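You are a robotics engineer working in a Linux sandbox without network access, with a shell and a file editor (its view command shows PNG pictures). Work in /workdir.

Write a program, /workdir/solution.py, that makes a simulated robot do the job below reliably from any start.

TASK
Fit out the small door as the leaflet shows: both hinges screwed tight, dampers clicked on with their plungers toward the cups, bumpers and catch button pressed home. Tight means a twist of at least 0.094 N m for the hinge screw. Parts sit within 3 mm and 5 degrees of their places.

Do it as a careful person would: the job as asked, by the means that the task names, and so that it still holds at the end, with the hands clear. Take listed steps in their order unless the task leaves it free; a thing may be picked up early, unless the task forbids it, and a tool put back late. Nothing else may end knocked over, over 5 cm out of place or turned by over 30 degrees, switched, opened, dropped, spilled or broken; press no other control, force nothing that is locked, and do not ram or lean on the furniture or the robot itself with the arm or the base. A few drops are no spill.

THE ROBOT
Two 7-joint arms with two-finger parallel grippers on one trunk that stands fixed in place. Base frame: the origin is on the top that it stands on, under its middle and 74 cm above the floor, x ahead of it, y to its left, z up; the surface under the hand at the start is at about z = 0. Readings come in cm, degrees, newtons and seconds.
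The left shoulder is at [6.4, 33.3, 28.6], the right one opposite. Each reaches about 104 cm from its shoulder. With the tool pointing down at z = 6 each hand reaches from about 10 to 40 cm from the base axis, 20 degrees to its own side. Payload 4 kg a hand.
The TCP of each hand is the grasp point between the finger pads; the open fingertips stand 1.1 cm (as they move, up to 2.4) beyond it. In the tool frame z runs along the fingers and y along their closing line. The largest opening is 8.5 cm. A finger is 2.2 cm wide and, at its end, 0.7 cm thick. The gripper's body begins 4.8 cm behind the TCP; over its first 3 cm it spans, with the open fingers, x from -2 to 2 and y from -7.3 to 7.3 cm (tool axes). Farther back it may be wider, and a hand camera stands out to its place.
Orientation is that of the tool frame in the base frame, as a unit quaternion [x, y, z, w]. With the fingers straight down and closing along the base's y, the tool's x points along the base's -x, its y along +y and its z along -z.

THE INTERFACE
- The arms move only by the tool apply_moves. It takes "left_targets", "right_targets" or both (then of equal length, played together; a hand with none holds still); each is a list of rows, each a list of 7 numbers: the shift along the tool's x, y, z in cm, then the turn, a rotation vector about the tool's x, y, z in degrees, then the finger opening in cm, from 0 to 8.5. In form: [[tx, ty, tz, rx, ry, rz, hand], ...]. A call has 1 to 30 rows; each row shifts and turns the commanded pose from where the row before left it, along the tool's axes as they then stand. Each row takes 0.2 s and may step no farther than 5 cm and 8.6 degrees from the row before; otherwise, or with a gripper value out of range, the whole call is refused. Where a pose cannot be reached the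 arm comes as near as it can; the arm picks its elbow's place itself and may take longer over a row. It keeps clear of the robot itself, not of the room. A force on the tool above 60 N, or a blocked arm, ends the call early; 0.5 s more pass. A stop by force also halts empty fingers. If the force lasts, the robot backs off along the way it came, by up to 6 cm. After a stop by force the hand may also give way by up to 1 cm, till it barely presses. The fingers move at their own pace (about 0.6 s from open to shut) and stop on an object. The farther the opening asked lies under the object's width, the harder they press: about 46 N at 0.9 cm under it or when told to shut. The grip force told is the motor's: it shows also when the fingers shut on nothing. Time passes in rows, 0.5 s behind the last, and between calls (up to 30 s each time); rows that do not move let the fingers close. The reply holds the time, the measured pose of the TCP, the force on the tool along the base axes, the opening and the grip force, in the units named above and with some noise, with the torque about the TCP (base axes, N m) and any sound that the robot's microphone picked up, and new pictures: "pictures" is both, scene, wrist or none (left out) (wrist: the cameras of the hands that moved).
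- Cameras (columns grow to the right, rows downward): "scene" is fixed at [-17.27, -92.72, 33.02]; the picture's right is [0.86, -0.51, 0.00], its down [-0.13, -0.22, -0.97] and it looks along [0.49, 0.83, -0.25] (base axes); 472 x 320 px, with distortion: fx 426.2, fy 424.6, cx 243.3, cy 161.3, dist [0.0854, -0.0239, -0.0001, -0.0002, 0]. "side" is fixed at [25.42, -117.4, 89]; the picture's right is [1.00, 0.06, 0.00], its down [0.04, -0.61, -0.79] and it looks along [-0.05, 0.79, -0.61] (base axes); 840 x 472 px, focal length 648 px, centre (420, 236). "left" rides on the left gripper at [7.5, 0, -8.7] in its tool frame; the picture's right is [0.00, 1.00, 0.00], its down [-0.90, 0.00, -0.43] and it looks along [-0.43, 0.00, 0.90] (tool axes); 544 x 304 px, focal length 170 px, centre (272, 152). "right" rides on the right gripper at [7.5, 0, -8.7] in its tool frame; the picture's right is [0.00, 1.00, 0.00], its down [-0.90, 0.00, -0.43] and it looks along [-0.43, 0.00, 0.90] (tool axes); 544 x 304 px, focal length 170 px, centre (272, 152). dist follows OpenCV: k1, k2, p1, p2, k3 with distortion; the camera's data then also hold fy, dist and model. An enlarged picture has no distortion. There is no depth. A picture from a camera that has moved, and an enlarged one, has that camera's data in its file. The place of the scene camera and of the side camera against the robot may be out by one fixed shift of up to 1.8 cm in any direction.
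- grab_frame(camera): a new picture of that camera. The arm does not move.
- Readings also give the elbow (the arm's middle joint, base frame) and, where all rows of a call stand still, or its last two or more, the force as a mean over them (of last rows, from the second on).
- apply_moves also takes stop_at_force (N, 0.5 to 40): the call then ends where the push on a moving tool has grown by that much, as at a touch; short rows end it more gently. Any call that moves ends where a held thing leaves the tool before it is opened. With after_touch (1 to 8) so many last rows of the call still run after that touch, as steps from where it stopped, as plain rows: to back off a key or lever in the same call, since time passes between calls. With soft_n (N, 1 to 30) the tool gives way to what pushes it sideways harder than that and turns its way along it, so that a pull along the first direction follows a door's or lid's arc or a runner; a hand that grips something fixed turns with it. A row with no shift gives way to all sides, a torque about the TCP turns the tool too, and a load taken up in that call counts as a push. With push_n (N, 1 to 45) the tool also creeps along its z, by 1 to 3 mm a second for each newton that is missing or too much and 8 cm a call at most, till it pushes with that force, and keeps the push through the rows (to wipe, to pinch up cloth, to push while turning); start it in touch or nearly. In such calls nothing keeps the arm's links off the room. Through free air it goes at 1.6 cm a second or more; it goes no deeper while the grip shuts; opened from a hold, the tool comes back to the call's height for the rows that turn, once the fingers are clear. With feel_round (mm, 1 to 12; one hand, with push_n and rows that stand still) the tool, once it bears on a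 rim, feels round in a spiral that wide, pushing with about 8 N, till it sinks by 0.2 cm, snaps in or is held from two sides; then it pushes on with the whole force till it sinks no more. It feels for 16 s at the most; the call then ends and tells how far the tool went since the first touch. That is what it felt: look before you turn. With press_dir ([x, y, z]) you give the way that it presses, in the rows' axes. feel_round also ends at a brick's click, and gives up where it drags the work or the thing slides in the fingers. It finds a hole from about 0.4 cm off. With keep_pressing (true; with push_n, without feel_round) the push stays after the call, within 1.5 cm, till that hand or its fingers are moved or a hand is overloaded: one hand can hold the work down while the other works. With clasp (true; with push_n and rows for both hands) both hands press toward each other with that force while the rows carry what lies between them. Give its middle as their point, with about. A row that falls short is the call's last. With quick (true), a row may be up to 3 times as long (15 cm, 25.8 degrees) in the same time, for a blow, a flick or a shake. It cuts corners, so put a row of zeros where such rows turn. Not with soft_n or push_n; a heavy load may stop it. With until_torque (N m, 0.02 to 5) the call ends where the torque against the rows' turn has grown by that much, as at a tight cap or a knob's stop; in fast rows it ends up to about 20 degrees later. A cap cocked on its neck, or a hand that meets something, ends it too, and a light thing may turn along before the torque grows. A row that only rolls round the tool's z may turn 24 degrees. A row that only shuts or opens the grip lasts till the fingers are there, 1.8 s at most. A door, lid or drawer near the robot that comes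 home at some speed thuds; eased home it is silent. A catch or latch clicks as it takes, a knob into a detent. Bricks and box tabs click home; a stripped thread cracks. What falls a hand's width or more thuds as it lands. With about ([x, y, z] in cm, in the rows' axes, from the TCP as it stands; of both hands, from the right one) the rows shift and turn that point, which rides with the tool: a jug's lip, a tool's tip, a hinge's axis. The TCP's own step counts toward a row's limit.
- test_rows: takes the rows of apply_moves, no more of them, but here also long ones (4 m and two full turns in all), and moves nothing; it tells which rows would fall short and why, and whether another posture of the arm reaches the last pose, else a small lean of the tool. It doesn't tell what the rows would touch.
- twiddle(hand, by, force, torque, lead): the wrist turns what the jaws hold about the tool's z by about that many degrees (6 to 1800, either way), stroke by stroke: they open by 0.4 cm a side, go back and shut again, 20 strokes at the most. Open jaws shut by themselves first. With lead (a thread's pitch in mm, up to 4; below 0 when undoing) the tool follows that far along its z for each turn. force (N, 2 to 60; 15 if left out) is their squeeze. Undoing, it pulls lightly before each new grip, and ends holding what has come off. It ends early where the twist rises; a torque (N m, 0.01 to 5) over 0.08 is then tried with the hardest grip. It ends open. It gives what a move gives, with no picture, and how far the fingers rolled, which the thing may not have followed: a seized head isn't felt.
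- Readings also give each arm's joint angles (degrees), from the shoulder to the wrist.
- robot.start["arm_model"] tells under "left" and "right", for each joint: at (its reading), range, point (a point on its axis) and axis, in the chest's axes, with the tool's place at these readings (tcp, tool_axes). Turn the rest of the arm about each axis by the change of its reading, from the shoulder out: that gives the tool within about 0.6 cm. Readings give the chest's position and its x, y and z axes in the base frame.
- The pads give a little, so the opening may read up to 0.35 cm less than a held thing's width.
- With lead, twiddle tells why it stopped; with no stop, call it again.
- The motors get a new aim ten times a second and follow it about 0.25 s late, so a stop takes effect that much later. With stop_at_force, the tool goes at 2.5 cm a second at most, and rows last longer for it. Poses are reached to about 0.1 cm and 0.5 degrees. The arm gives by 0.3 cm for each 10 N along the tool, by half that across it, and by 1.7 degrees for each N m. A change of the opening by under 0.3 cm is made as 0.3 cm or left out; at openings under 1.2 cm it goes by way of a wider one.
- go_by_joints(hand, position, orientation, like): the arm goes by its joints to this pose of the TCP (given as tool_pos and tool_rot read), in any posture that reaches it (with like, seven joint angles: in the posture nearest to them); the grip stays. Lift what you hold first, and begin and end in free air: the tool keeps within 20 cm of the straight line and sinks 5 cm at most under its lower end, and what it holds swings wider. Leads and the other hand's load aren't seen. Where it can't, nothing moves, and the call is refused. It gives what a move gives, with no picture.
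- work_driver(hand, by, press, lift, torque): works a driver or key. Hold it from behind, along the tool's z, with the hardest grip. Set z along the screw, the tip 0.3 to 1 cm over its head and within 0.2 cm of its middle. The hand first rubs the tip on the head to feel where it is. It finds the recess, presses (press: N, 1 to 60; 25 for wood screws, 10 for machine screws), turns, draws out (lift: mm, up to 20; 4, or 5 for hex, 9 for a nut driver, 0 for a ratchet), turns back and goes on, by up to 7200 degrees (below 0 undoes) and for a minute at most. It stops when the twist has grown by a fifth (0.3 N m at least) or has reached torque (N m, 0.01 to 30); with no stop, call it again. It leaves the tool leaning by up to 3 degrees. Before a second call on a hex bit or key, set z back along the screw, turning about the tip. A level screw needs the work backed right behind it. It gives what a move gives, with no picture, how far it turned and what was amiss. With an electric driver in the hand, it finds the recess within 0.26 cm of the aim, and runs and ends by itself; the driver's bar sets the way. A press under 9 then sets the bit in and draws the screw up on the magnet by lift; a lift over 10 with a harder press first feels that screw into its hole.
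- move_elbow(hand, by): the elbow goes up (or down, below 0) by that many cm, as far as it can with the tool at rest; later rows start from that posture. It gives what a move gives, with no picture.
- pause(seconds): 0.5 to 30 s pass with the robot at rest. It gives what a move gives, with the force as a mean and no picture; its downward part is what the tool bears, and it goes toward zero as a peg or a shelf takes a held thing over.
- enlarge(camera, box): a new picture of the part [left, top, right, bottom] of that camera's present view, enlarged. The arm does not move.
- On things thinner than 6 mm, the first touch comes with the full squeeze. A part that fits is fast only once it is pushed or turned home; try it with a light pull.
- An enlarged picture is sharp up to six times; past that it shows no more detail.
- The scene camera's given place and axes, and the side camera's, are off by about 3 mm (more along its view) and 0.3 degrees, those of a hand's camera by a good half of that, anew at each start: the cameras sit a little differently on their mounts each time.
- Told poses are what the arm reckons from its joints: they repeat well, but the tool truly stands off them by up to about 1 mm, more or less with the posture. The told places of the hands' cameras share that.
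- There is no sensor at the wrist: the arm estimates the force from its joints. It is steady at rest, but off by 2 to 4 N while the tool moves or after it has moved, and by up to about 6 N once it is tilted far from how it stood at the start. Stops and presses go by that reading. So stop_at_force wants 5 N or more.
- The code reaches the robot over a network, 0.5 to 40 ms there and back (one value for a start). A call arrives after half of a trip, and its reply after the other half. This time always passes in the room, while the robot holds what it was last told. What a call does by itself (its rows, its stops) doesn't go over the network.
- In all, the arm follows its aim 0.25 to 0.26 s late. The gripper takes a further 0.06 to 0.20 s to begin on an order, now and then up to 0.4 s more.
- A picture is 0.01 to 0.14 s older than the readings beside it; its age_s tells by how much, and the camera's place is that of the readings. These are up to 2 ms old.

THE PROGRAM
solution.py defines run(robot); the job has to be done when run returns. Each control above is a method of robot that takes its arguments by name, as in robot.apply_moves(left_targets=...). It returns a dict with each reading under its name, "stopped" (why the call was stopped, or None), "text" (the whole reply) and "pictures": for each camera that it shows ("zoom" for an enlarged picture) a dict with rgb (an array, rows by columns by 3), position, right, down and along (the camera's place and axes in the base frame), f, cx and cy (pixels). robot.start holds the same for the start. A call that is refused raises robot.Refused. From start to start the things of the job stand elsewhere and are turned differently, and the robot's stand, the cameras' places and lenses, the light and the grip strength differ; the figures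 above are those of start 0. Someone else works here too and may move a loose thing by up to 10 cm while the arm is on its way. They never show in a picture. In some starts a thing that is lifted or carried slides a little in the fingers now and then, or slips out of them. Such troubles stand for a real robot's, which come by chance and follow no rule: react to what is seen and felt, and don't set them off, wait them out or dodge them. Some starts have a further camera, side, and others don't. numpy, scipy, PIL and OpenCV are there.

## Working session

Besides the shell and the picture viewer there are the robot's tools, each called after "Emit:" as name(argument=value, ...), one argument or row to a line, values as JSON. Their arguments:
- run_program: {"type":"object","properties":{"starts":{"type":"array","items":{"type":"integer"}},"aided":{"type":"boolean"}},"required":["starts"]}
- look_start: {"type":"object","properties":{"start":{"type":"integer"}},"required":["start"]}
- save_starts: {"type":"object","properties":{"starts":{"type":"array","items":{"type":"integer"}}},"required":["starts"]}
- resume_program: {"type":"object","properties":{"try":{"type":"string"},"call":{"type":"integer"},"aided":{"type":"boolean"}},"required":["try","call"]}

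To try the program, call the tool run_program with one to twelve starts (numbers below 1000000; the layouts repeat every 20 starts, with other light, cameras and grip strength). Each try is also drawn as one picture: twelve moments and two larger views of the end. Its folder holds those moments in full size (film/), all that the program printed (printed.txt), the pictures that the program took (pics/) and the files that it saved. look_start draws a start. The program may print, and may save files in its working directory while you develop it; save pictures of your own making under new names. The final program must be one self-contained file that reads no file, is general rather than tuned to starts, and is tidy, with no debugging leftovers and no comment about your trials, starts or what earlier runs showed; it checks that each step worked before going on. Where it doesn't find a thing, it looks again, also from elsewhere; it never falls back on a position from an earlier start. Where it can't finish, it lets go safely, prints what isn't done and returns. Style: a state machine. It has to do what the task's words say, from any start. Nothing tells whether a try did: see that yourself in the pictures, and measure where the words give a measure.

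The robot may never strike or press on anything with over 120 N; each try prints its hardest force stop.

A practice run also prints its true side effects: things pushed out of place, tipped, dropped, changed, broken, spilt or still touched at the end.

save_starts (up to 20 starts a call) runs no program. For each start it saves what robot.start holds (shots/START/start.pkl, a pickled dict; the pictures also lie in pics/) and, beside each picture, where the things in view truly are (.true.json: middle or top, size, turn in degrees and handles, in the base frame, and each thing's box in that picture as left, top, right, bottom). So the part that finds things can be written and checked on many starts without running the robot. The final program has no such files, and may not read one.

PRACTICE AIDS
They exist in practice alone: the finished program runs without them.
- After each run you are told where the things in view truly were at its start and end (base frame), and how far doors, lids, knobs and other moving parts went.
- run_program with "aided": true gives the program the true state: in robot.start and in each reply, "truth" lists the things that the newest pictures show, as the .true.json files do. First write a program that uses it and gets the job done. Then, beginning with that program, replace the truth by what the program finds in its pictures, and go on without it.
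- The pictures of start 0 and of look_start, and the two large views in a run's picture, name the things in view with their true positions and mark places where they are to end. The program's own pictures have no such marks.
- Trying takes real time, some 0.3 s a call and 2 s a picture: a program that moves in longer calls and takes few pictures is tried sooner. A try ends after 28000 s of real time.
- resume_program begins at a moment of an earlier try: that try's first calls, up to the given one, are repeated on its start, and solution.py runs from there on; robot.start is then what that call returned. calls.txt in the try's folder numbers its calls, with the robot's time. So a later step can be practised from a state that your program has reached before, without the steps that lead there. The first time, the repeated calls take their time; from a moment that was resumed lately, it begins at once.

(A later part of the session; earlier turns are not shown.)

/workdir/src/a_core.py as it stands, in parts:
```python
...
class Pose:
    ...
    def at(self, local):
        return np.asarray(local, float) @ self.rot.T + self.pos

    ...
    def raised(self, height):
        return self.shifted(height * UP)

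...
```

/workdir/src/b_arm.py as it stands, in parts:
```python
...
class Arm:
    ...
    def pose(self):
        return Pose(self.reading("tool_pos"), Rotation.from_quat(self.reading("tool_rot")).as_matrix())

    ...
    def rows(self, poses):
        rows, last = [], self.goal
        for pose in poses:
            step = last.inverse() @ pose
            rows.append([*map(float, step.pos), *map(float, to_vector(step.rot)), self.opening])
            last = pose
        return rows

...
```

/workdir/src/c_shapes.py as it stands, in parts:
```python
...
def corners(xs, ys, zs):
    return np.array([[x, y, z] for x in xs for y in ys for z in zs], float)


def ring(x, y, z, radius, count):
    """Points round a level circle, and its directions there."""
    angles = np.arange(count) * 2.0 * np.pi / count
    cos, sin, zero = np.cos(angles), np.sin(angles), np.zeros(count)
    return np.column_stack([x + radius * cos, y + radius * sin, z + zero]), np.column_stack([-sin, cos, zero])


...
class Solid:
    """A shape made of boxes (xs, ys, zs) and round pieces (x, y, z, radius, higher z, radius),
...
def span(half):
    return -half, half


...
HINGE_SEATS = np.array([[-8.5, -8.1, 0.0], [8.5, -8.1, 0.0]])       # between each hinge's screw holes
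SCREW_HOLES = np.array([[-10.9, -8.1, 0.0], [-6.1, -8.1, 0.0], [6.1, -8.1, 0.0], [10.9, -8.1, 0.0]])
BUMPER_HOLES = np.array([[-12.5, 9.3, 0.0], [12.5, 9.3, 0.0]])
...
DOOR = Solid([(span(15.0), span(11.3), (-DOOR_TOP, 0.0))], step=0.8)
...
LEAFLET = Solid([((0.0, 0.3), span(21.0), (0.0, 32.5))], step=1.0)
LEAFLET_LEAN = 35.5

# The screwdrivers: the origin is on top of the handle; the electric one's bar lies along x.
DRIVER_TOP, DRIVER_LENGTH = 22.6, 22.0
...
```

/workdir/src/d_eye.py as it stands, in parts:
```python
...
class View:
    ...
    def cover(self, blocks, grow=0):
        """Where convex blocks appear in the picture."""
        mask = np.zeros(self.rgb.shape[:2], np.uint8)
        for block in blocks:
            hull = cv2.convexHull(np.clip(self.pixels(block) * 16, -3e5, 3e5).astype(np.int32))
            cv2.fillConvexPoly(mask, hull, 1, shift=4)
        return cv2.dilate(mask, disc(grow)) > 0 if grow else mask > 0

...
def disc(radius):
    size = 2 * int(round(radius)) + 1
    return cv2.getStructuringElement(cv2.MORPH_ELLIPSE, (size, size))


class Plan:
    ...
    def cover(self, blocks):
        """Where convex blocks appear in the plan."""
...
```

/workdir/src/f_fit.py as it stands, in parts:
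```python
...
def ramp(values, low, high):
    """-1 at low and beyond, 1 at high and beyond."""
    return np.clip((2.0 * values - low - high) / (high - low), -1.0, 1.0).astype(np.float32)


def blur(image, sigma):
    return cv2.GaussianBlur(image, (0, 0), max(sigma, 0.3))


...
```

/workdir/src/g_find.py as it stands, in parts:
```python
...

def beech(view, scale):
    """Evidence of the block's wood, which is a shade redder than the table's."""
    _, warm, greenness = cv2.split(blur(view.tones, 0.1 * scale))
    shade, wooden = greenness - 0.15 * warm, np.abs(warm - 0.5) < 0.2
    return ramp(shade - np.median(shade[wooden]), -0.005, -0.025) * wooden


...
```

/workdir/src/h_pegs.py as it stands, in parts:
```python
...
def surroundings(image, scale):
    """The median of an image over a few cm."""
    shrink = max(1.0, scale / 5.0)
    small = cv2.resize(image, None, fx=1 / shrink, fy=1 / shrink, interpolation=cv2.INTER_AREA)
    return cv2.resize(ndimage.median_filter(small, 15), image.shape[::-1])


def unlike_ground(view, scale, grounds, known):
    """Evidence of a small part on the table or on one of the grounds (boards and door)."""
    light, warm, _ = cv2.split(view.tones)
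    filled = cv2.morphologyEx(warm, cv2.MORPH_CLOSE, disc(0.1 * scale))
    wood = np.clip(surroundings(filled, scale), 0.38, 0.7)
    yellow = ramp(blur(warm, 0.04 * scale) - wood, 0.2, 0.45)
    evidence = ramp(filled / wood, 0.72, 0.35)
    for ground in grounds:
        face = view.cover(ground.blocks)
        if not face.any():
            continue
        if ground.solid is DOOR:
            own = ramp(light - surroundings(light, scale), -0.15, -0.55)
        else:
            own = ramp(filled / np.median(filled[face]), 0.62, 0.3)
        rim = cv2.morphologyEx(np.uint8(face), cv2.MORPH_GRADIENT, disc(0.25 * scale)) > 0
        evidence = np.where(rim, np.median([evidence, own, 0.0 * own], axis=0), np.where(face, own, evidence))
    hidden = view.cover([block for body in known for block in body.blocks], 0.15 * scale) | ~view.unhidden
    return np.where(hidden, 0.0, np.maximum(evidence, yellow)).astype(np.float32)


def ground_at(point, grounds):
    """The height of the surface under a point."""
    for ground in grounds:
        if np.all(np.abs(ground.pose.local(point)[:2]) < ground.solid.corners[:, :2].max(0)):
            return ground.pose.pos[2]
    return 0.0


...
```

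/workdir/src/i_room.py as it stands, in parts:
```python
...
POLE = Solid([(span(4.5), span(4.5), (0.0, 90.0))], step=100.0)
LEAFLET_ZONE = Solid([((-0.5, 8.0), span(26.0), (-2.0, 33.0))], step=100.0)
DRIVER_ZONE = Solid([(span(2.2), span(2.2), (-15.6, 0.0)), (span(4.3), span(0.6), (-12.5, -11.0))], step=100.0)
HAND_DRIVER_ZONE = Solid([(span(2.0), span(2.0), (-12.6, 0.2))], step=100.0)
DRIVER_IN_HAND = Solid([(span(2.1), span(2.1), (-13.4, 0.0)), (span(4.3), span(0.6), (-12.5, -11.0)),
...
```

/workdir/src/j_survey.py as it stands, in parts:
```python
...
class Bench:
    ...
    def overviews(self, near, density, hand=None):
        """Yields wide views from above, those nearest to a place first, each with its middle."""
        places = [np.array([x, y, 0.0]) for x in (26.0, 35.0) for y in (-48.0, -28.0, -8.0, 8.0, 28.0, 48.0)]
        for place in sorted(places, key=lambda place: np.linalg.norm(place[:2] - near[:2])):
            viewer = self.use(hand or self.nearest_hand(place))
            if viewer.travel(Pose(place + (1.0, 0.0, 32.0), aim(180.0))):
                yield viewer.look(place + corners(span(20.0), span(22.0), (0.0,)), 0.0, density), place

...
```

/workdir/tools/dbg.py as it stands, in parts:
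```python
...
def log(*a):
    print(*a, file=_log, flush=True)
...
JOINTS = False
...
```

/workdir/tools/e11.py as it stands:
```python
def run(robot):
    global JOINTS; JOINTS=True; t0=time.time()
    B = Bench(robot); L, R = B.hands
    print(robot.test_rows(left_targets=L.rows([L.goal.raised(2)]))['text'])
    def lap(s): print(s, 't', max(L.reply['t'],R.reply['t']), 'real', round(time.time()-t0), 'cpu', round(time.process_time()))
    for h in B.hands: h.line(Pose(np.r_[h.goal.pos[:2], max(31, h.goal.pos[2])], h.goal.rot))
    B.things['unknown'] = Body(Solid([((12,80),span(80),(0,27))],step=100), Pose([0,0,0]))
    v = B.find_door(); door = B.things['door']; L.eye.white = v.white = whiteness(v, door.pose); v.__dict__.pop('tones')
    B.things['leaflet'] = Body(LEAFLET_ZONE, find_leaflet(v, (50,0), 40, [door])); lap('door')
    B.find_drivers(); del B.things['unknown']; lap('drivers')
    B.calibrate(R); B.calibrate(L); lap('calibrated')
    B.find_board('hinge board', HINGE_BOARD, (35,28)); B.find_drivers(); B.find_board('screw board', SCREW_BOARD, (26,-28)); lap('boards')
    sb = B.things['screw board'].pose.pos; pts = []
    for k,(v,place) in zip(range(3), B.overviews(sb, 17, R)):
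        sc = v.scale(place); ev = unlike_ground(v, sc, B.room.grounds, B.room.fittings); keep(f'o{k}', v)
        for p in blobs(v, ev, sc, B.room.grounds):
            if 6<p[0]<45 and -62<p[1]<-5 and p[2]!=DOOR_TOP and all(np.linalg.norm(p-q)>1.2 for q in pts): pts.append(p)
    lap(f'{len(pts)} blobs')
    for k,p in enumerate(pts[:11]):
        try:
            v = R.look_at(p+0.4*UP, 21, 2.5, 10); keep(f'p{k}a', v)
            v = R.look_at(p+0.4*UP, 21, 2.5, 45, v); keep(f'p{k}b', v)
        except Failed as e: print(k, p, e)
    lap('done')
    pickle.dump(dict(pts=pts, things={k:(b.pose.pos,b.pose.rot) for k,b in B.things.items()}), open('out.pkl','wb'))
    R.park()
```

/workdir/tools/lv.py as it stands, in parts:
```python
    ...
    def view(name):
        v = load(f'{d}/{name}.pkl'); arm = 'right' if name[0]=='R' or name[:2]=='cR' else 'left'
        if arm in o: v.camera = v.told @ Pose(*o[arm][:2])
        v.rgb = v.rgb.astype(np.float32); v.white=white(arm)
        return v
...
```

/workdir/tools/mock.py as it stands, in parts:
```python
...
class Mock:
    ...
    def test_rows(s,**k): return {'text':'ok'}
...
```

View /workdir/view/a.png

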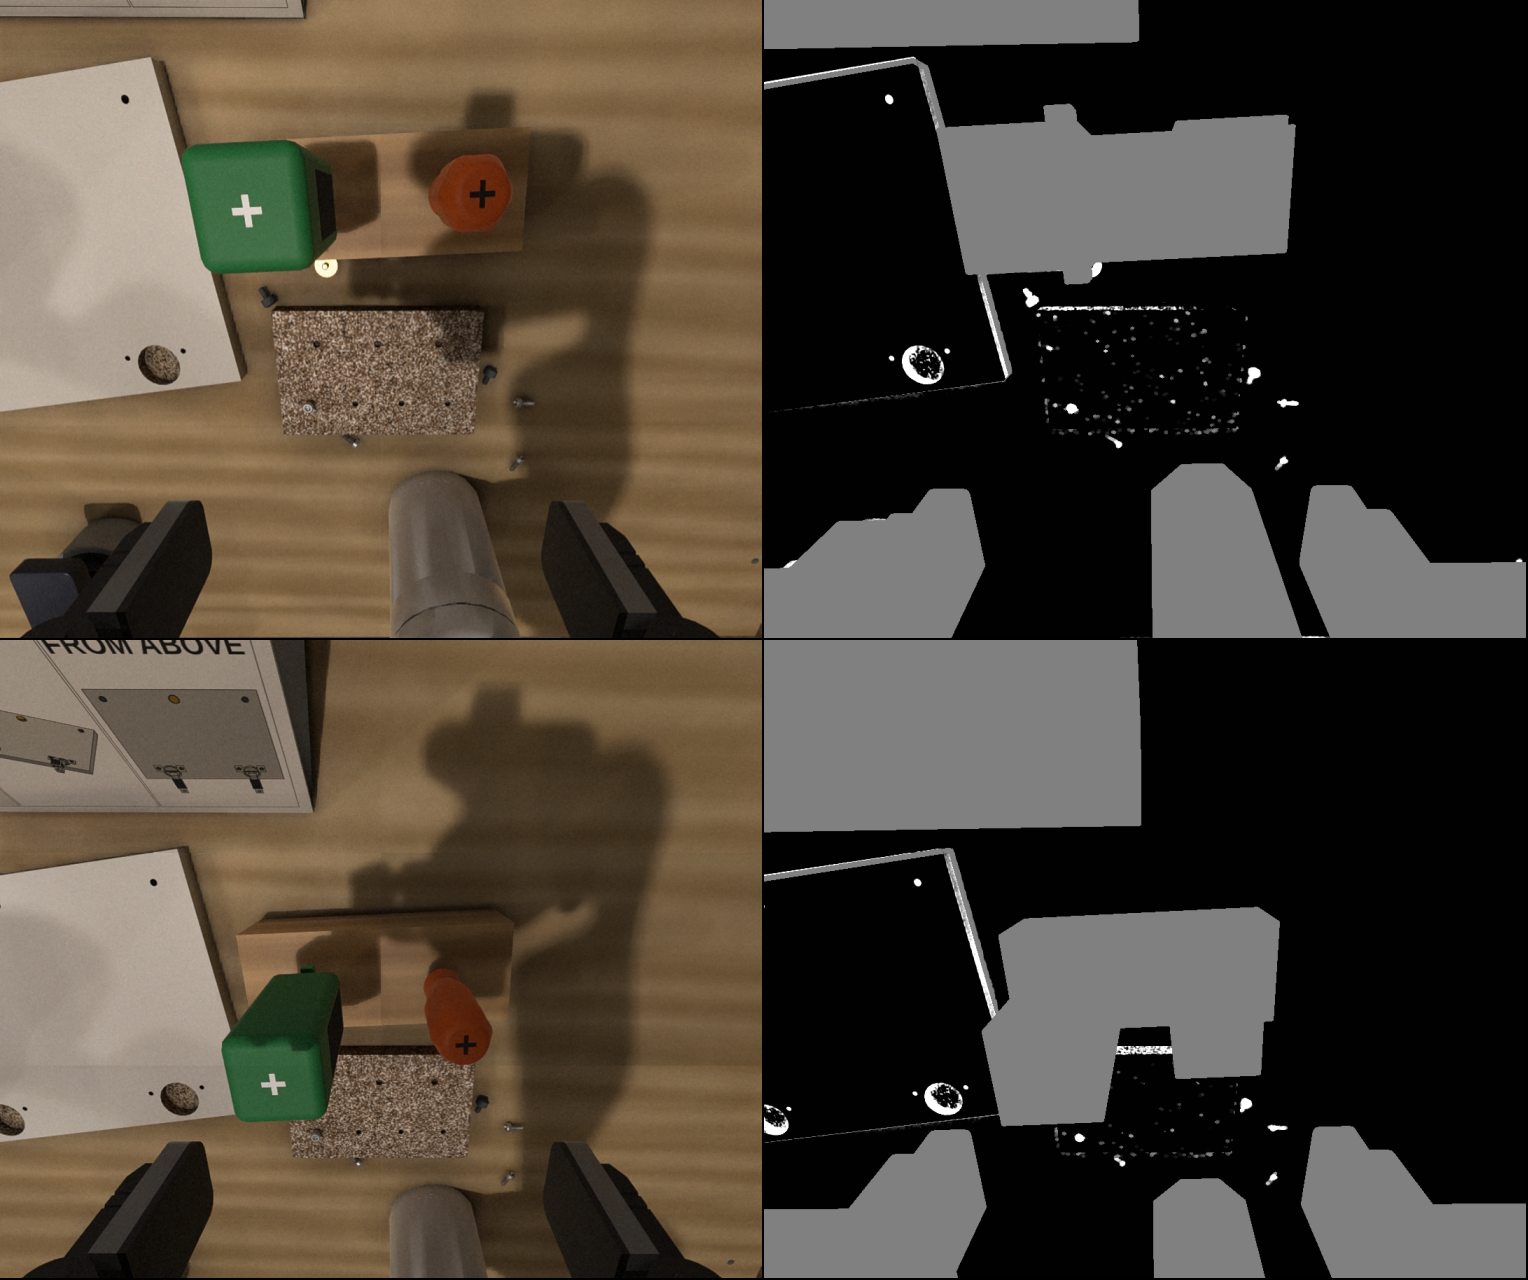

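```bash
cd /workdir; python3 - <<'E'
s=open('/workdir/src/h_pegs.py').read()
i=s.index('def unlike_ground'); j=s.index('def ground_at')
s=s[:i]+'''def unlike_ground(view, scale, grounds, known):
    """Evidence of a small part on the table or on one of the grounds (boards and door)."""
    light, warm, _ = cv2.split(view.tones)
    filled = cv2.morphologyEx(warm, cv2.MORPH_CLOSE, disc(0.1 * scale))
    evidence = ramp(filled / np.clip(surroundings(filled, scale), 0.38, 0.7), 0.72, 0.35)
    for ground in grounds:
        top = ground.pose.at(ground.solid.corners[1::2])
        face = cv2.erode(np.uint8(view.cover([top])), disc(0.2 * scale)) > 0
        evidence[view.cover(ground.blocks, 0.2 * scale)] = 0.0
        if face.any() and ground.solid is DOOR:
            evidence[face] = ramp(light - surroundings(light, scale), -0.15, -0.55)[face]
            evidence[view.cover([ground.pose.at(ring(*cup, 2.0, 16)[0]) for cup in CUPS])] = 0.0
        elif face.any():
            evidence[face] = ramp(filled / np.median(filled[face]), 0.62, 0.3)[face]
    evidence[view.cover([block for body in known for block in body.blocks], 0.15 * scale)] = 0.0
    brass = yellow(view, scale) * ~view.cover([block for body in known if body.solid is LEAFLET_ZONE for block in body.blocks])
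    return np.where(brass > 0.0, np.maximum(evidence, brass), evidence) * view.unhidden


'''+s[j:]
open('/workdir/src/h_pegs.py','w').write(s)
s=open('/workdir/src/g_find.py').read()
s=s.replace('''def beech(''','''def yellow(view, scale):
    tones = blur(view.tones, 0.03 * scale)
    return np.minimum(ramp(tones[..., 1], 0.5, 0.9), ramp(tones[..., 2], 0.08, 0.22))


def beech(''')
open('/workdir/src/g_find.py','w').write(s)
s=open('/workdir/src/c_shapes.py').read()
s=s.replace("SCREW_HOLES =","CUPS = np.array([[-8.5, -9.05, 0.0], [8.5, -9.05, 0.0]])\nSCREW_HOLES =",1)
s=s.replace("LEAFLET_LEAN = 35.5\n","LEAFLET_LEAN = 35.5\nLEAFLET_ZONE = Solid([((-0.5, 8.0), span(26.0), (-2.0, 33.0))], step=100.0)\n")
open('/workdir/src/c_shapes.py','w').write(s)
s=open('/workdir/src/i_room.py').read()
s=s.replace("LEAFLET_ZONE = Solid([((-0.5, 8.0), span(26.0), (-2.0, 33.0))], step=100.0)\n","")
s=s.replace("DRIVER_ZONE = Solid([(span(2.2), span(2.2), (-15.6, 0.0)), (span(4.3), span(0.6), (-12.5, -11.0))], step=100.0)","DRIVER_ZONE = Solid([(span(2.15), span(2.15), (-13.4, 0.0)), (span(3.8), span(0.5), (-12.3, -11.3)),\n                     (span(1.0), span(1.0), (-15.6, -13.4))], step=100.0)")
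s=s.replace("HAND_DRIVER_ZONE = Solid([(span(2.0), span(2.0), (-12.6, 0.2))]","HAND_DRIVER_ZONE = Solid([(span(1.8), span(1.8), (-12.6, 0.2))]")
open('/workdir/src/i_room.py','w').write(s)
s=open('/workdir/tools/e11.py').read()
s=s.replace("global JOINTS; JOINTS=True; ","").replace("    print(robot.test_rows(left_targets=L.rows([L.goal.raised(2)]))['text'])\n","")
s=s.replace("def lap(s): print(","def lap(s): log(").replace("B.overviews(sb, 17, R)","B.overviews(np.array([10,sb[1]]), 17, R)")
s=s.replace("except Failed as e: print(k, p, e)","except Failed as e: print(k, p.round(), e)")
open('/workdir/tools/e11.py','w').write(s)
E
tools/mk tools/e11.py
```

```text
(no output)
```

Emit:
run_program(
  starts=[40,41,44,49,52,53,54,55,57,59],
)

```text
start 40: the program ran to its end; ended at 299 s after 203 calls; force stops 0; side effects: none; picture: runs/022_start40/film.png
truly, at the start (base frame, cm): small door middle [30.7, -7.3, 1.0], turned 90.0 degrees; soft-close hinge middle [37.8, 22.1, 2.4], turned -90.0 degrees; soft-close hinge middle [37.8, 13.7, 2.4], turned -90.0 degrees; clip-on damper middle [27.8, 22.1, 3.7], turned -90.0 degrees; clip-on damper middle [27.8, 13.7, 3.7], turned -90.0 degrees; hinge screw middle [21.0, -51.3, 0.3], turned 180.0 degrees; hinge screw middle [16.1, -40.6, 0.3], turned 175.0 degrees; hinge screw middle [17.2, -44.6, 0.3], turned 119.0 degrees; push-in bumper middle [28.1, -47.3, 0.6], turned 173.0 degrees; catch button middle [28.8, -42.5, 2.3], turned -90.0 degrees; cross screwdriver middle [41.0, -46.0, 10.1], turned -104.0 degrees; electric cross screwdriver middle [42.9, -37.7, 15.9], turned -104.0 degrees; door leaflet middle [61.7, -15.9, 13.3], turned -88.0 degrees; way bar (green end pushed in: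 it drives in; red: o middle [42.4, -37.5, 10.8], slid to 0.5 (shut -0.5, open 0.5); tool block middle [42.0, -41.7, 3.5], turned -104.0 degrees; electric cross screwdriver shaft middle [43.0, -37.6, 5.5], turned to 0.0 degrees (shut 0.0, open 360.0)
truly, at the end (base frame, cm): small door middle [30.7, -7.3, 1.0], turned 90.0 degrees; soft-close hinge middle [37.8, 22.1, 2.4], turned -90.0 degrees; soft-close hinge middle [37.8, 13.7, 2.4], turned -90.0 degrees; clip-on damper middle [27.8, 22.1, 3.7], turned -90.0 degrees; clip-on damper middle [27.8, 13.7, 3.7], turned -90.0 degrees; hinge screw middle [11.8, -50.4, 0.3], turned 54.0 degrees; hinge screw middle [16.1, -40.6, 0.3], turned 175.0 degrees; hinge screw middle [17.2, -44.6, 0.3], turned 119.0 degrees; push-in bumper middle [28.1, -47.3, 0.6], turned 173.0 degrees; catch button middle [28.8, -42.5, 2.3], turned -90.0 degrees; cross screwdriver middle [41.0, -46.0, 10.1], turned -104.0 degrees; electric cross screwdriver middle [42.9, -37.7, 15.9], turned -104.0 degrees; way bar (green end pushed in: it drives in; red: o middle [42.4, -37.5, 10.8], slid to 0.5 (shut -0.5, open 0.5); tool block middle [42.0, -41.7, 3.5], turned -104.0 degrees; screw board middle [26.0, -37.5, 1.1], turned -90.0 degrees; electric cross screwdriver shaft middle [43.0, -37.6, 5.5], turned to 0.0 degrees (shut 0.0, open 360.0)
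truly, parts that move: way bar (green end pushed in: it drives in; red: o slides from -5 (shut) to 5 (open) mm: 5 at the start, 5 to 5 on the way, 5 at the end; electric cross screwdriver shaft turns from 0 (shut) to 360 (open) degrees: 0 at the start, 0 to 0 on the way, 0 at the end
1 [ 43. -51.   0.] the right hand can't get a view

start 41: the program ran to its end; ended at 294 s after 183 calls; force stops 0; side effects: none; picture: runs/022_start41/film.png
truly, at the start (base frame, cm): small door middle [31.0, -2.8, 1.0], turned -89.0 degrees; soft-close hinge middle [42.4, 30.7, 2.2], turned -48.0 degrees; soft-close hinge middle [34.7, 18.8, 2.4], turned -92.0 degrees; clip-on damper middle [25.0, 27.6, 3.7], turned -92.0 degrees; clip-on damper middle [24.7, 19.3, 3.7], turned -92.0 degrees; hinge screw middle [21.3, -43.7, 0.3], turned 118.0 degrees; hinge screw middle [16.5, -33.9, 0.3], turned 114.0 degrees; hinge screw middle [17.6, -43.7, 0.3], turned 29.0 degrees; hinge screw middle [18.5, -29.5, 0.3], turned -127.0 degrees; push-in bumper middle [29.1, -23.0, 0.6], turned 47.0 degrees; push-in bumper middle [32.9, -24.3, 0.6], turned 95.0 degrees; catch button middle [36.6, -31.4, 0.6], turned 100.0 degrees; electric cross screwdriver middle [41.5, -32.5, 15.9], turned -72.0 degrees; way bar (green end pushed in: it drives in; red: o middle [41.0, -32.6, 10.8], slid to 0.5 (shut -0.5, open 0.5); cross screwdriver middle [44.3, -40.6, 10.1], turned -72.0 degrees; door leaflet middle [61.3, -2.5, 13.3], turned -89.0 degrees
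truly, at the end (base frame, cm): small door middle [31.0, -2.8, 1.0], turned -89.0 degrees; soft-close hinge middle [42.4, 30.7, 2.2], turned -48.0 degrees; soft-close hinge middle [34.7, 18.8, 2.4], turned -92.0 degrees; clip-on damper middle [25.0, 27.6, 3.7], turned -92.0 degrees; clip-on damper middle [24.7, 19.3, 3.7], turned -92.0 degrees; hinge screw middle [21.3, -43.7, 0.3], turned 118.0 degrees; hinge screw middle [16.5, -33.9, 0.3], turned 114.0 degrees; hinge screw middle [17.6, -43.7, 0.3], turned 29.0 degrees; hinge screw middle [18.5, -29.5, 0.3], turned -127.0 degrees; push-in bumper middle [32.9, -24.3, 0.6], turned 95.0 degrees; catch button middle [36.6, -31.4, 0.6], turned 100.0 degrees; cross screwdriver middle [44.3, -40.6, 10.1], turned -72.0 degrees; electric cross screwdriver middle [41.5, -32.5, 15.9], turned -72.0 degrees; way bar (green end pushed in: it drives in; red: o middle [41.0, -32.6, 10.8], slid to 0.5 (shut -0.5, open 0.5); tool block middle [42.9, -36.4, 3.5], turned -72.0 degrees; electric cross screwdriver shaft middle [41.5, -32.4, 5.5], turned to 0.0 degrees (shut 0.0, open 360.0)
truly, parts that move: way bar (green end pushed in: it drives in; red: o slides from -5 (shut) to 5 (open) mm: 5 at the start, 5 to 5 on the way, 5 at the end; electric cross screwdriver shaft turns from 0 (shut) to 360 (open) degrees: 0 at the start, 0 to 0 on the way, 0 at the end

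start 44: the program ran to its end; ended at 339 s after 222 calls; force stops 0; side effects: none; picture: runs/022_start44/film.png
truly, at the start (base frame, cm): small door middle [25.7, 5.6, 1.0], turned -174.0 degrees; soft-close hinge middle [30.5, 36.8, 2.4], turned -86.0 degrees; soft-close hinge middle [31.1, 28.4, 2.4], turned -86.0 degrees; clip-on damper middle [20.5, 36.1, 3.7], turned -86.0 degrees; clip-on damper middle [21.1, 27.7, 3.7], turned -86.0 degrees; hinge screw middle [12.3, -18.8, 0.3], turned 90.0 degrees; hinge screw middle [20.3, -36.5, 0.3], turned -55.0 degrees; hinge screw middle [13.9, -34.0, 0.3], turned 52.0 degrees; hinge screw middle [18.6, -33.4, 0.3], turned -67.0 degrees; push-in bumper middle [27.8, -21.0, 0.6], turned 10.0 degrees; push-in bumper middle [14.0, -15.1, 0.6], turned 2.0 degrees; catch button middle [29.6, -29.8, 0.8], turned 11.0 degrees; door leaflet middle [56.0, 5.6, 13.3], turned -86.0 degrees; electric cross screwdriver middle [34.8, -19.8, 15.9], turned -93.0 degrees; cross screwdriver middle [34.5, -28.3, 10.1], turned -93.0 degrees; way bar (green end pushed in: it drives in; red: o middle [34.4, -19.7, 10.8], slid to 0.5 (shut -0.5, open 0.5)
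truly, at the end (base frame, cm): small door middle [25.7, 5.6, 1.0], turned -174.0 degrees; soft-close hinge middle [30.5, 36.8, 2.4], turned -86.0 degrees; soft-close hinge middle [31.1, 28.4, 2.4], turned -86.0 degrees; clip-on damper middle [20.5, 36.1, 3.7], turned -86.0 degrees; clip-on damper middle [21.1, 27.7, 3.7], turned -86.0 degrees; hinge screw middle [12.3, -18.8, 0.3], turned 90.0 degrees; hinge screw middle [20.3, -36.5, 0.3], turned -55.0 degrees; hinge screw middle [13.9, -34.0, 0.3], turned 52.0 degrees; hinge screw middle [18.6, -33.4, 0.3], turned -67.0 degrees; push-in bumper middle [27.8, -21.0, 0.6], turned 10.0 degrees; push-in bumper middle [14.0, -15.1, 0.6], turned 2.0 degrees; catch button middle [29.6, -29.8, 0.8], turned 11.0 degrees; cross screwdriver middle [34.5, -28.3, 10.1], turned -93.0 degrees; hinge board middle [27.2, 32.3, 1.7], turned -86.0 degrees; electric cross screwdriver middle [34.8, -19.8, 15.9], turned -93.0 degrees; way bar (green end pushed in: it drives in; red: o middle [34.4, -19.7, 10.8], slid to 0.5 (shut -0.5, open 0.5)
truly, parts that move: way bar (green end pushed in: it drives in; red: o slides from -5 (shut) to 5 (open) mm: 5 at the start, 5 to 5 on the way, 5 at the end; electric cross screwdriver shaft turns from 0 (shut) to 360 (open) degrees: 0 at the start, 0 to 0 on the way, 0 at the end

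start 49: the program ran to its end; ended at 237 s after 172 calls; force stops 0; side effects: none; picture: runs/022_start49/film.png
truly, at the start (base frame, cm): small door middle [36.2, 1.0, 1.0], turned -82.0 degrees; soft-close hinge middle [40.2, 35.3, 2.4], turned -77.0 degrees; soft-close hinge middle [42.0, 27.1, 2.4], turned -77.0 degrees; clip-on damper middle [30.4, 33.1, 3.7], turned -77.0 degrees; clip-on damper middle [32.2, 24.9, 3.7], turned -77.0 degrees; hinge screw middle [17.8, -29.7, 0.3], turned 83.0 degrees; hinge screw middle [24.5, -40.6, 0.3], turned -130.0 degrees; hinge screw middle [17.6, -33.6, 0.3], turned -86.0 degrees; hinge screw middle [19.4, -42.2, 0.3], turned -19.0 degrees; push-in bumper middle [19.8, -20.7, 0.6], turned -88.0 degrees; push-in bumper middle [28.8, -27.5, 2.3], turned -90.0 degrees; catch button middle [32.2, -24.1, 0.6], turned 167.0 degrees; electric cross screwdriver middle [40.7, -23.7, 15.9], turned -77.0 degrees; cross screwdriver middle [42.7, -32.0, 10.1], turned -77.0 degrees; way bar (green end pushed in: it drives in; red: o middle [40.2, -23.8, 10.8], slid to 0.5 (shut -0.5, open 0.5); electric cross screwdriver shaft middle [40.7, -23.6, 5.5], turned to 0.0 degrees (shut 0.0, open 360.0)
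truly, at the end (base frame, cm): small door middle [36.2, 1.0, 1.0], turned -82.0 degrees; soft-close hinge middle [40.2, 35.3, 2.4], turned -77.0 degrees; soft-close hinge middle [42.0, 27.1, 2.4], turned -77.0 degrees; clip-on damper middle [30.4, 33.1, 3.7], turned -77.0 degrees; clip-on damper middle [32.2, 24.9, 3.7], turned -77.0 degrees; hinge screw middle [17.8, -29.7, 0.3], turned 83.0 degrees; hinge screw middle [24.5, -40.6, 0.3], turned -130.0 degrees; hinge screw middle [17.6, -33.6, 0.3], turned -86.0 degrees; hinge screw middle [19.4, -42.2, 0.3], turned -19.0 degrees; push-in bumper middle [19.8, -20.7, 0.6], turned -88.0 degrees; push-in bumper middle [28.8, -27.5, 2.3], turned -90.0 degrees; catch button middle [32.2, -24.1, 0.6], turned 167.0 degrees; cross screwdriver middle [42.7, -32.0, 10.1], turned -77.0 degrees; electric cross screwdriver middle [40.7, -23.7, 15.9], turned -77.0 degrees; way bar (green end pushed in: it drives in; red: o middle [40.2, -23.8, 10.8], slid to 0.5 (shut -0.5, open 0.5); hinge board middle [37.5, 30.4, 1.7], turned -77.0 degrees
truly, parts that move: way bar (green end pushed in: it drives in; red: o slides from -5 (shut) to 5 (open) mm: 5 at the start, 5 to 5 on the way, 5 at the end; electric cross screwdriver shaft turns from 0 (shut) to 360 (open) degrees: 0 at the start, 0 to 0 on the way, 0 at the end

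start 52: the program ran to its end; ended at 228 s after 166 calls; force stops 0; side effects: none; picture: runs/022_start52/film.png
truly, at the start (base frame, cm): small door middle [30.3, -3.0, 1.0], turned 173.0 degrees; soft-close hinge middle [35.7, 35.5, 2.2], turned 19.0 degrees; soft-close hinge middle [37.9, 23.4, 2.4], turned -85.0 degrees; clip-on damper middle [27.1, 30.9, 3.7], turned -85.0 degrees; clip-on damper middle [27.9, 22.5, 3.7], turned -85.0 degrees; hinge screw middle [21.5, -39.9, 0.3], turned -172.0 degrees; hinge screw middle [18.5, -35.5, 0.3], turned 105.0 degrees; hinge screw middle [23.5, -29.5, 2.3], turned -90.0 degrees; hinge screw middle [17.6, -30.0, 0.4], turned 79.0 degrees; push-in bumper middle [28.8, -22.5, 2.3], turned -90.0 degrees; push-in bumper middle [36.6, -36.2, 0.5], turned -20.0 degrees; catch button middle [28.8, -32.5, 2.3], turned -90.0 degrees; electric cross screwdriver middle [43.8, -26.3, 15.9], turned -104.0 degrees; cross screwdriver middle [41.9, -34.6, 10.1], turned -104.0 degrees; way bar (green end pushed in: it drives in; red: o middle [43.3, -26.1, 10.8], slid to 0.5 (shut -0.5, open 0.5); door leaflet middle [60.9, 0.5, 13.3], turned -92.0 degrees
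truly, at the end (base frame, cm): small door middle [30.3, -3.0, 1.0], turned 173.0 degrees; soft-close hinge middle [35.7, 35.5, 2.2], turned 19.0 degrees; soft-close hinge middle [37.9, 23.4, 2.4], turned -85.0 degrees; clip-on damper middle [27.1, 30.9, 3.7], turned -85.0 degrees; clip-on damper middle [27.9, 22.5, 3.7], turned -85.0 degrees; hinge screw middle [21.5, -39.9, 0.3], turned -172.0 degrees; hinge screw middle [18.5, -35.5, 0.3], turned 105.0 degrees; hinge screw middle [23.5, -29.5, 2.3], turned -90.0 degrees; hinge screw middle [17.6, -30.0, 0.4], turned 79.0 degrees; push-in bumper middle [28.8, -22.5, 2.3], turned -90.0 degrees; push-in bumper middle [36.6, -36.2, 0.5], turned -20.0 degrees; catch button middle [28.8, -32.5, 2.3], turned -90.0 degrees; cross screwdriver middle [41.9, -34.6, 10.1], turned -104.0 degrees; electric cross screwdriver middle [43.8, -26.3, 15.9], turned -104.0 degrees; way bar (green end pushed in: it drives in; red: o middle [43.3, -26.1, 10.8], slid to 0.5 (shut -0.5, open 0.5); tool block middle [42.9, -30.3, 3.5], turned -104.0 degrees
truly, parts that move: way bar (green end pushed in: it drives in; red: o slides from -5 (shut) to 5 (open) mm: 5 at the start, 5 to 5 on the way, 5 at the end; electric cross screwdriver shaft turns from 0 (shut) to 360 (open) degrees: 0 at the start, 0 to 0 on the way, 0 at the end

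start 53: the program ran to its end; ended at 256 s after 168 calls; force stops 0; side effects: none; picture: runs/022_start53/film.png
truly, at the start (base frame, cm): small door middle [32.6, 5.6, 1.0], turned -93.0 degrees; soft-close hinge middle [31.2, 36.0, 2.4], turned -89.0 degrees; soft-close hinge middle [31.3, 27.6, 2.4], turned -89.0 degrees; clip-on damper middle [21.1, 35.9, 3.7], turned -89.0 degrees; clip-on damper middle [21.3, 27.5, 3.7], turned -89.0 degrees; hinge screw middle [18.6, -36.1, 0.3], turned -110.0 degrees; hinge screw middle [13.1, -27.9, 0.3], turned -48.0 degrees; push-in bumper middle [23.8, -17.5, 2.3], turned -90.0 degrees; push-in bumper middle [23.8, -22.5, 2.3], turned -90.0 degrees; electric cross screwdriver middle [37.0, -22.0, 15.9], turned -99.0 degrees; way bar (green end pushed in: it drives in; red: o middle [36.6, -21.9, 10.8], slid to 0.5 (shut -0.5, open 0.5); cross screwdriver middle [35.8, -30.4, 10.1], turned -99.0 degrees; electric cross screwdriver shaft middle [37.1, -21.9, 5.5], turned to 0.0 degrees (shut 0.0, open 360.0); door leaflet middle [56.6, 7.6, 13.3], turned -90.0 degrees; tool block middle [36.5, -26.1, 3.5], turned -99.0 degrees; hinge board middle [27.6, 31.8, 1.7], turned -89.0 degrees
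truly, at the end (base frame, cm): small door middle [32.6, 5.6, 1.0], turned -93.0 degrees; soft-close hinge middle [31.2, 36.0, 2.4], turned -89.0 degrees; soft-close hinge middle [31.3, 27.6, 2.4], turned -89.0 degrees; clip-on damper middle [21.1, 35.9, 3.7], turned -89.0 degrees; clip-on damper middle [21.3, 27.5, 3.7], turned -89.0 degrees; hinge screw middle [18.6, -36.1, 0.3], turned -110.0 degrees; hinge screw middle [13.1, -27.9, 0.3], turned -48.0 degrees; push-in bumper middle [23.8, -17.5, 2.3], turned -90.0 degrees; push-in bumper middle [23.8, -22.5, 2.3], turned -90.0 degrees; cross screwdriver middle [35.8, -30.4, 10.1], turned -99.0 degrees; electric cross screwdriver middle [37.0, -22.0, 15.9], turned -99.0 degrees; hinge board middle [27.6, 31.8, 1.7], turned -89.0 degrees; way bar (green end pushed in: it drives in; red: o middle [36.6, -21.9, 10.8], slid to 0.5 (shut -0.5, open 0.5); tool block middle [36.5, -26.1, 3.5], turned -99.0 degrees
truly, parts that move: way bar (green end pushed in: it drives in; red: o slides from -5 (shut) to 5 (open) mm: 5 at the start, 5 to 5 on the way, 5 at the end; electric cross screwdriver shaft turns from 0 (shut) to 360 (open) degrees: 0 at the start, 0 to 0 on the way, 0 at the end

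start 54: the program ran to its end; ended at 245 s after 164 calls; force stops 0; side effects: none; picture: runs/022_start54/film.png
truly, at the start (base frame, cm): small door middle [31.1, -2.2, 1.0], turned 1.0 degrees; soft-close hinge middle [35.8, 26.5, 2.4], turned -86.0 degrees; soft-close hinge middle [36.4, 18.1, 2.4], turned -86.0 degrees; clip-on damper middle [25.8, 25.8, 3.7], turned -86.0 degrees; clip-on damper middle [26.3, 17.4, 3.7], turned -86.0 degrees; hinge screw middle [17.0, -43.6, 0.3], turned -58.0 degrees; hinge screw middle [24.0, -45.7, 0.3], turned -4.0 degrees; push-in bumper middle [29.0, -23.0, 0.6], turned -168.0 degrees; push-in bumper middle [32.1, -28.5, 0.8], turned 51.0 degrees; catch button middle [32.5, -40.7, 0.6], turned -169.0 degrees; electric cross screwdriver middle [40.2, -26.7, 15.9], turned -97.0 degrees; cross screwdriver middle [39.3, -35.2, 10.1], turned -97.0 degrees; way bar (green end pushed in: it drives in; red: o middle [39.8, -26.6, 10.8], slid to 0.5 (shut -0.5, open 0.5); electric cross screwdriver shaft middle [40.3, -26.6, 5.5], turned to 0.0 degrees (shut 0.0, open 360.0); door leaflet middle [60.9, -1.5, 13.3], turned -86.0 degrees; tool block middle [39.8, -30.8, 3.5], turned -97.0 degrees
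truly, at the end (base frame, cm): small door middle [31.1, -2.2, 1.0], turned 1.0 degrees; soft-close hinge middle [35.8, 26.5, 2.4], turned -86.0 degrees; soft-close hinge middle [36.4, 18.1, 2.4], turned -86.0 degrees; clip-on damper middle [25.8, 25.8, 3.7], turned -86.0 degrees; clip-on damper middle [26.3, 17.4, 3.7], turned -86.0 degrees; hinge screw middle [17.0, -43.6, 0.3], turned -58.0 degrees; hinge screw middle [24.0, -45.7, 0.3], turned -4.0 degrees; push-in bumper middle [29.0, -23.0, 0.6], turned -168.0 degrees; push-in bumper middle [32.1, -28.5, 0.8], turned 51.0 degrees; catch button middle [32.5, -40.7, 0.6], turned -169.0 degrees; cross screwdriver middle [39.3, -35.2, 10.1], turned -97.0 degrees; electric cross screwdriver middle [40.2, -26.7, 15.9], turned -97.0 degrees; way bar (green end pushed in: it drives in; red: o middle [39.8, -26.6, 10.8], slid to 0.5 (shut -0.5, open 0.5); screw board middle [26.0, -32.5, 1.1], turned -90.0 degrees; tool block middle [39.8, -30.8, 3.5], turned -97.0 degrees; electric cross screwdriver shaft middle [40.3, -26.6, 5.5], turned to 0.0 degrees (shut 0.0, open 360.0)
truly, parts that move: way bar (green end pushed in: it drives in; red: o slides from -5 (shut) to 5 (open) mm: 5 at the start, 5 to 5 on the way, 5 at the end; electric cross screwdriver shaft turns from 0 (shut) to 360 (open) degrees: 0 at the start, 0 to 0 on the way, 0 at the end

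start 55: the program ran to its end; ended at 209 s after 153 calls; force stops 0; side effects: none; picture: runs/022_start55/film.png
truly, at the start (base frame, cm): small door middle [20.2, 5.8, 1.0], turned 92.0 degrees; soft-close hinge middle [31.2, 37.5, 2.4], turned -93.0 degrees; soft-close hinge middle [30.8, 29.1, 2.4], turned -93.0 degrees; clip-on damper middle [21.2, 38.1, 3.7], turned -93.0 degrees; clip-on damper middle [20.8, 29.7, 3.7], turned -93.0 degrees; hinge screw middle [11.1, -24.0, 0.3], turned 176.0 degrees; hinge screw middle [13.4, -27.0, 0.3], turned -60.0 degrees; hinge screw middle [11.3, -19.9, 0.3], turned 148.0 degrees; hinge screw middle [18.3, -29.0, 2.3], turned -92.0 degrees; push-in bumper middle [18.9, -12.9, 0.6], turned 166.0 degrees; push-in bumper middle [23.8, -23.2, 2.3], turned -92.0 degrees; catch button middle [29.9, -23.6, 0.8], turned 166.0 degrees; electric cross screwdriver middle [35.2, -18.0, 15.9], turned -97.0 degrees; way bar (green end pushed in: it drives in; red: o middle [34.8, -17.9, 10.8], slid to 0.5 (shut -0.5, open 0.5); cross screwdriver middle [34.2, -26.5, 10.1], turned -97.0 degrees; electric cross screwdriver shaft middle [35.3, -17.9, 5.5], turned to 0.0 degrees (shut 0.0, open 360.0)
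truly, at the end (base frame, cm): small door middle [20.2, 5.8, 1.0], turned 92.0 degrees; soft-close hinge middle [31.2, 37.5, 2.4], turned -93.0 degrees; soft-close hinge middle [30.8, 29.1, 2.4], turned -93.0 degrees; clip-on damper middle [21.2, 38.1, 3.7], turned -93.0 degrees; hinge screw middle [11.1, -24.0, 0.3], turned 176.0 degrees; hinge screw middle [13.4, -27.0, 0.3], turned -60.0 degrees; hinge screw middle [11.3, -19.9, 0.3], turned 148.0 degrees; hinge screw middle [18.3, -29.0, 2.3], turned -92.0 degrees; push-in bumper middle [18.9, -12.9, 0.6], turned 166.0 degrees; push-in bumper middle [23.8, -23.2, 2.3], turned -92.0 degrees; catch button middle [29.9, -23.6, 0.8], turned 166.0 degrees; cross screwdriver middle [34.2, -26.5, 10.1], turned -97.0 degrees; hinge board middle [27.4, 33.5, 1.7], turned -93.0 degrees; electric cross screwdriver middle [35.2, -18.0, 15.9], turned -97.0 degrees; way bar (green end pushed in: it drives in; red: o middle [34.8, -17.9, 10.8], slid to 0.5 (shut -0.5, open 0.5)
truly, parts that move: way bar (green end pushed in: it drives in; red: o slides from -5 (shut) to 5 (open) mm: 5 at the start, 5 to 5 on the way, 5 at the end; electric cross screwdriver shaft turns from 0 (shut) to 360 (open) degrees: 0 at the start, 0 to 0 on the way, 0 at the end

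start 57: the program ran to its end; ended at 340 s after 195 calls; force stops 0; side effects: none; picture: runs/022_start57/film.png
truly, at the start (base frame, cm): small door middle [31.3, -9.5, 1.0], turned -93.0 degrees; soft-close hinge middle [36.6, 25.3, 2.4], turned -101.0 degrees; soft-close hinge middle [35.0, 17.0, 2.4], turned -101.0 degrees; clip-on damper middle [26.7, 27.1, 3.7], turned -101.0 degrees; clip-on damper middle [25.2, 18.9, 3.7], turned -101.0 degrees; hinge screw middle [16.7, -34.5, 0.3], turned -96.0 degrees; hinge screw middle [23.3, -37.3, 2.3], turned -91.0 degrees; hinge screw middle [23.2, -41.3, 2.3], turned -91.0 degrees; hinge screw middle [23.7, -51.5, 0.3], turned -149.0 degrees; push-in bumper middle [27.2, -29.9, 0.6], turned 97.0 degrees; push-in bumper middle [28.5, -39.3, 2.3], turned -91.0 degrees; catch button middle [28.5, -44.3, 2.3], turned -91.0 degrees; electric cross screwdriver middle [42.7, -35.7, 15.9], turned -86.0 degrees; cross screwdriver middle [43.4, -44.2, 10.1], turned -86.0 degrees; way bar (green end pushed in: it drives in; red: o middle [42.2, -35.7, 10.8], slid to 0.5 (shut -0.5, open 0.5); electric cross screwdriver shaft middle [42.8, -35.6, 5.5], turned to 0.0 degrees (shut 0.0, open 360.0)
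truly, at the end (base frame, cm): small door middle [31.3, -9.5, 1.0], turned -93.0 degrees; soft-close hinge middle [36.6, 25.3, 2.4], turned -101.0 degrees; soft-close hinge middle [35.0, 17.0, 2.4], turned -101.0 degrees; clip-on damper middle [26.7, 27.1, 3.7], turned -101.0 degrees; clip-on damper middle [25.2, 18.9, 3.7], turned -101.0 degrees; hinge screw middle [16.7, -34.5, 0.3], turned -96.0 degrees; hinge screw middle [23.3, -37.3, 2.3], turned -91.0 degrees; hinge screw middle [23.2, -41.3, 2.3], turned -91.0 degrees; hinge screw middle [23.7, -51.5, 0.3], turned -149.0 degrees; push-in bumper middle [27.2, -29.9, 0.6], turned 97.0 degrees; push-in bumper middle [28.5, -39.3, 2.3], turned -91.0 degrees; catch button middle [28.5, -44.3, 2.3], turned -91.0 degrees; cross screwdriver middle [43.4, -44.2, 10.1], turned -86.0 degrees; electric cross screwdriver middle [42.7, -35.7, 15.9], turned -86.0 degrees; way bar (green end pushed in: it drives in; red: o middle [42.2, -35.7, 10.8], slid to 0.5 (shut -0.5, open 0.5); screw board middle [25.7, -39.3, 1.1], turned -91.0 degrees
truly, parts that move: way bar (green end pushed in: it drives in; red: o slides from -5 (shut) to 5 (open) mm: 5 at the start, 5 to 5 on the way, 5 at the end; electric cross screwdriver shaft turns from 0 (shut) to 360 (open) degrees: 0 at the start, 0 to 0 on the way, 0 at the end

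start 59: the program ran to its end; ended at 275 s after 190 calls; force stops 0; side effects: none; picture: runs/022_start59/film.png
truly, at the start (base frame, cm): small door middle [30.1, -12.9, 1.0], turned -167.0 degrees; soft-close hinge middle [37.4, 24.8, 2.2], turned -11.0 degrees; soft-close hinge middle [36.5, 12.6, 2.4], turned -90.0 degrees; clip-on damper middle [26.5, 20.9, 3.7], turned -90.0 degrees; clip-on damper middle [26.5, 12.5, 3.7], turned -90.0 degrees; hinge screw middle [16.4, -45.9, 0.3], turned -123.0 degrees; hinge screw middle [15.7, -35.5, 0.3], turned 145.0 degrees; hinge screw middle [19.5, -40.2, 0.3], turned 66.0 degrees; hinge screw middle [22.9, -49.7, 0.3], turned -73.0 degrees; push-in bumper middle [28.8, -32.5, 2.3], turned -90.0 degrees; push-in bumper middle [30.2, -47.1, 0.6], turned 167.0 degrees; catch button middle [35.0, -40.6, 0.8], turned 64.0 degrees; cross screwdriver middle [40.1, -43.5, 10.1], turned -85.0 degrees; electric cross screwdriver middle [39.3, -35.0, 15.9], turned -85.0 degrees; door leaflet middle [60.8, -4.3, 13.3], turned -89.0 degrees; way bar (green end pushed in: it drives in; red: o middle [38.9, -35.0, 10.8], slid to 0.5 (shut -0.5, open 0.5)
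truly, at the end (base frame, cm): small door middle [30.1, -12.9, 1.0], turned -167.0 degrees; soft-close hinge middle [37.4, 24.8, 2.2], turned -11.0 degrees; soft-close hinge middle [36.5, 12.6, 2.4], turned -90.0 degrees; clip-on damper middle [26.5, 20.9, 3.7], turned -90.0 degrees; clip-on damper middle [26.5, 12.5, 3.7], turned -90.0 degrees; hinge screw middle [16.4, -45.9, 0.3], turned -123.0 degrees; hinge screw middle [15.7, -35.5, 0.3], turned 145.0 degrees; hinge screw middle [19.5, -40.2, 0.3], turned 66.0 degrees; hinge screw middle [22.9, -49.7, 0.3], turned -73.0 degrees; push-in bumper middle [28.8, -32.5, 2.3], turned -90.0 degrees; push-in bumper middle [30.2, -47.1, 0.6], turned 167.0 degrees; catch button middle [35.0, -40.6, 0.8], turned 64.0 degrees; cross screwdriver middle [40.1, -43.5, 10.1], turned -85.0 degrees; electric cross screwdriver middle [39.3, -35.0, 15.9], turned -85.0 degrees; way bar (green end pushed in: it drives in; red: o middle [38.9, -35.0, 10.8], slid to 0.5 (shut -0.5, open 0.5); tool block middle [39.8, -39.1, 3.5], turned -85.0 degrees
truly, parts that move: way bar (green end pushed in: it drives in; red: o slides from -5 (shut) to 5 (open) mm: 5 at the start, 5 to 5 on the way, 5 at the end; electric cross screwdriver shaft turns from 0 (shut) to 360 (open) degrees: 0 at the start, 0 to 0 on the way, 0 at the end
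```

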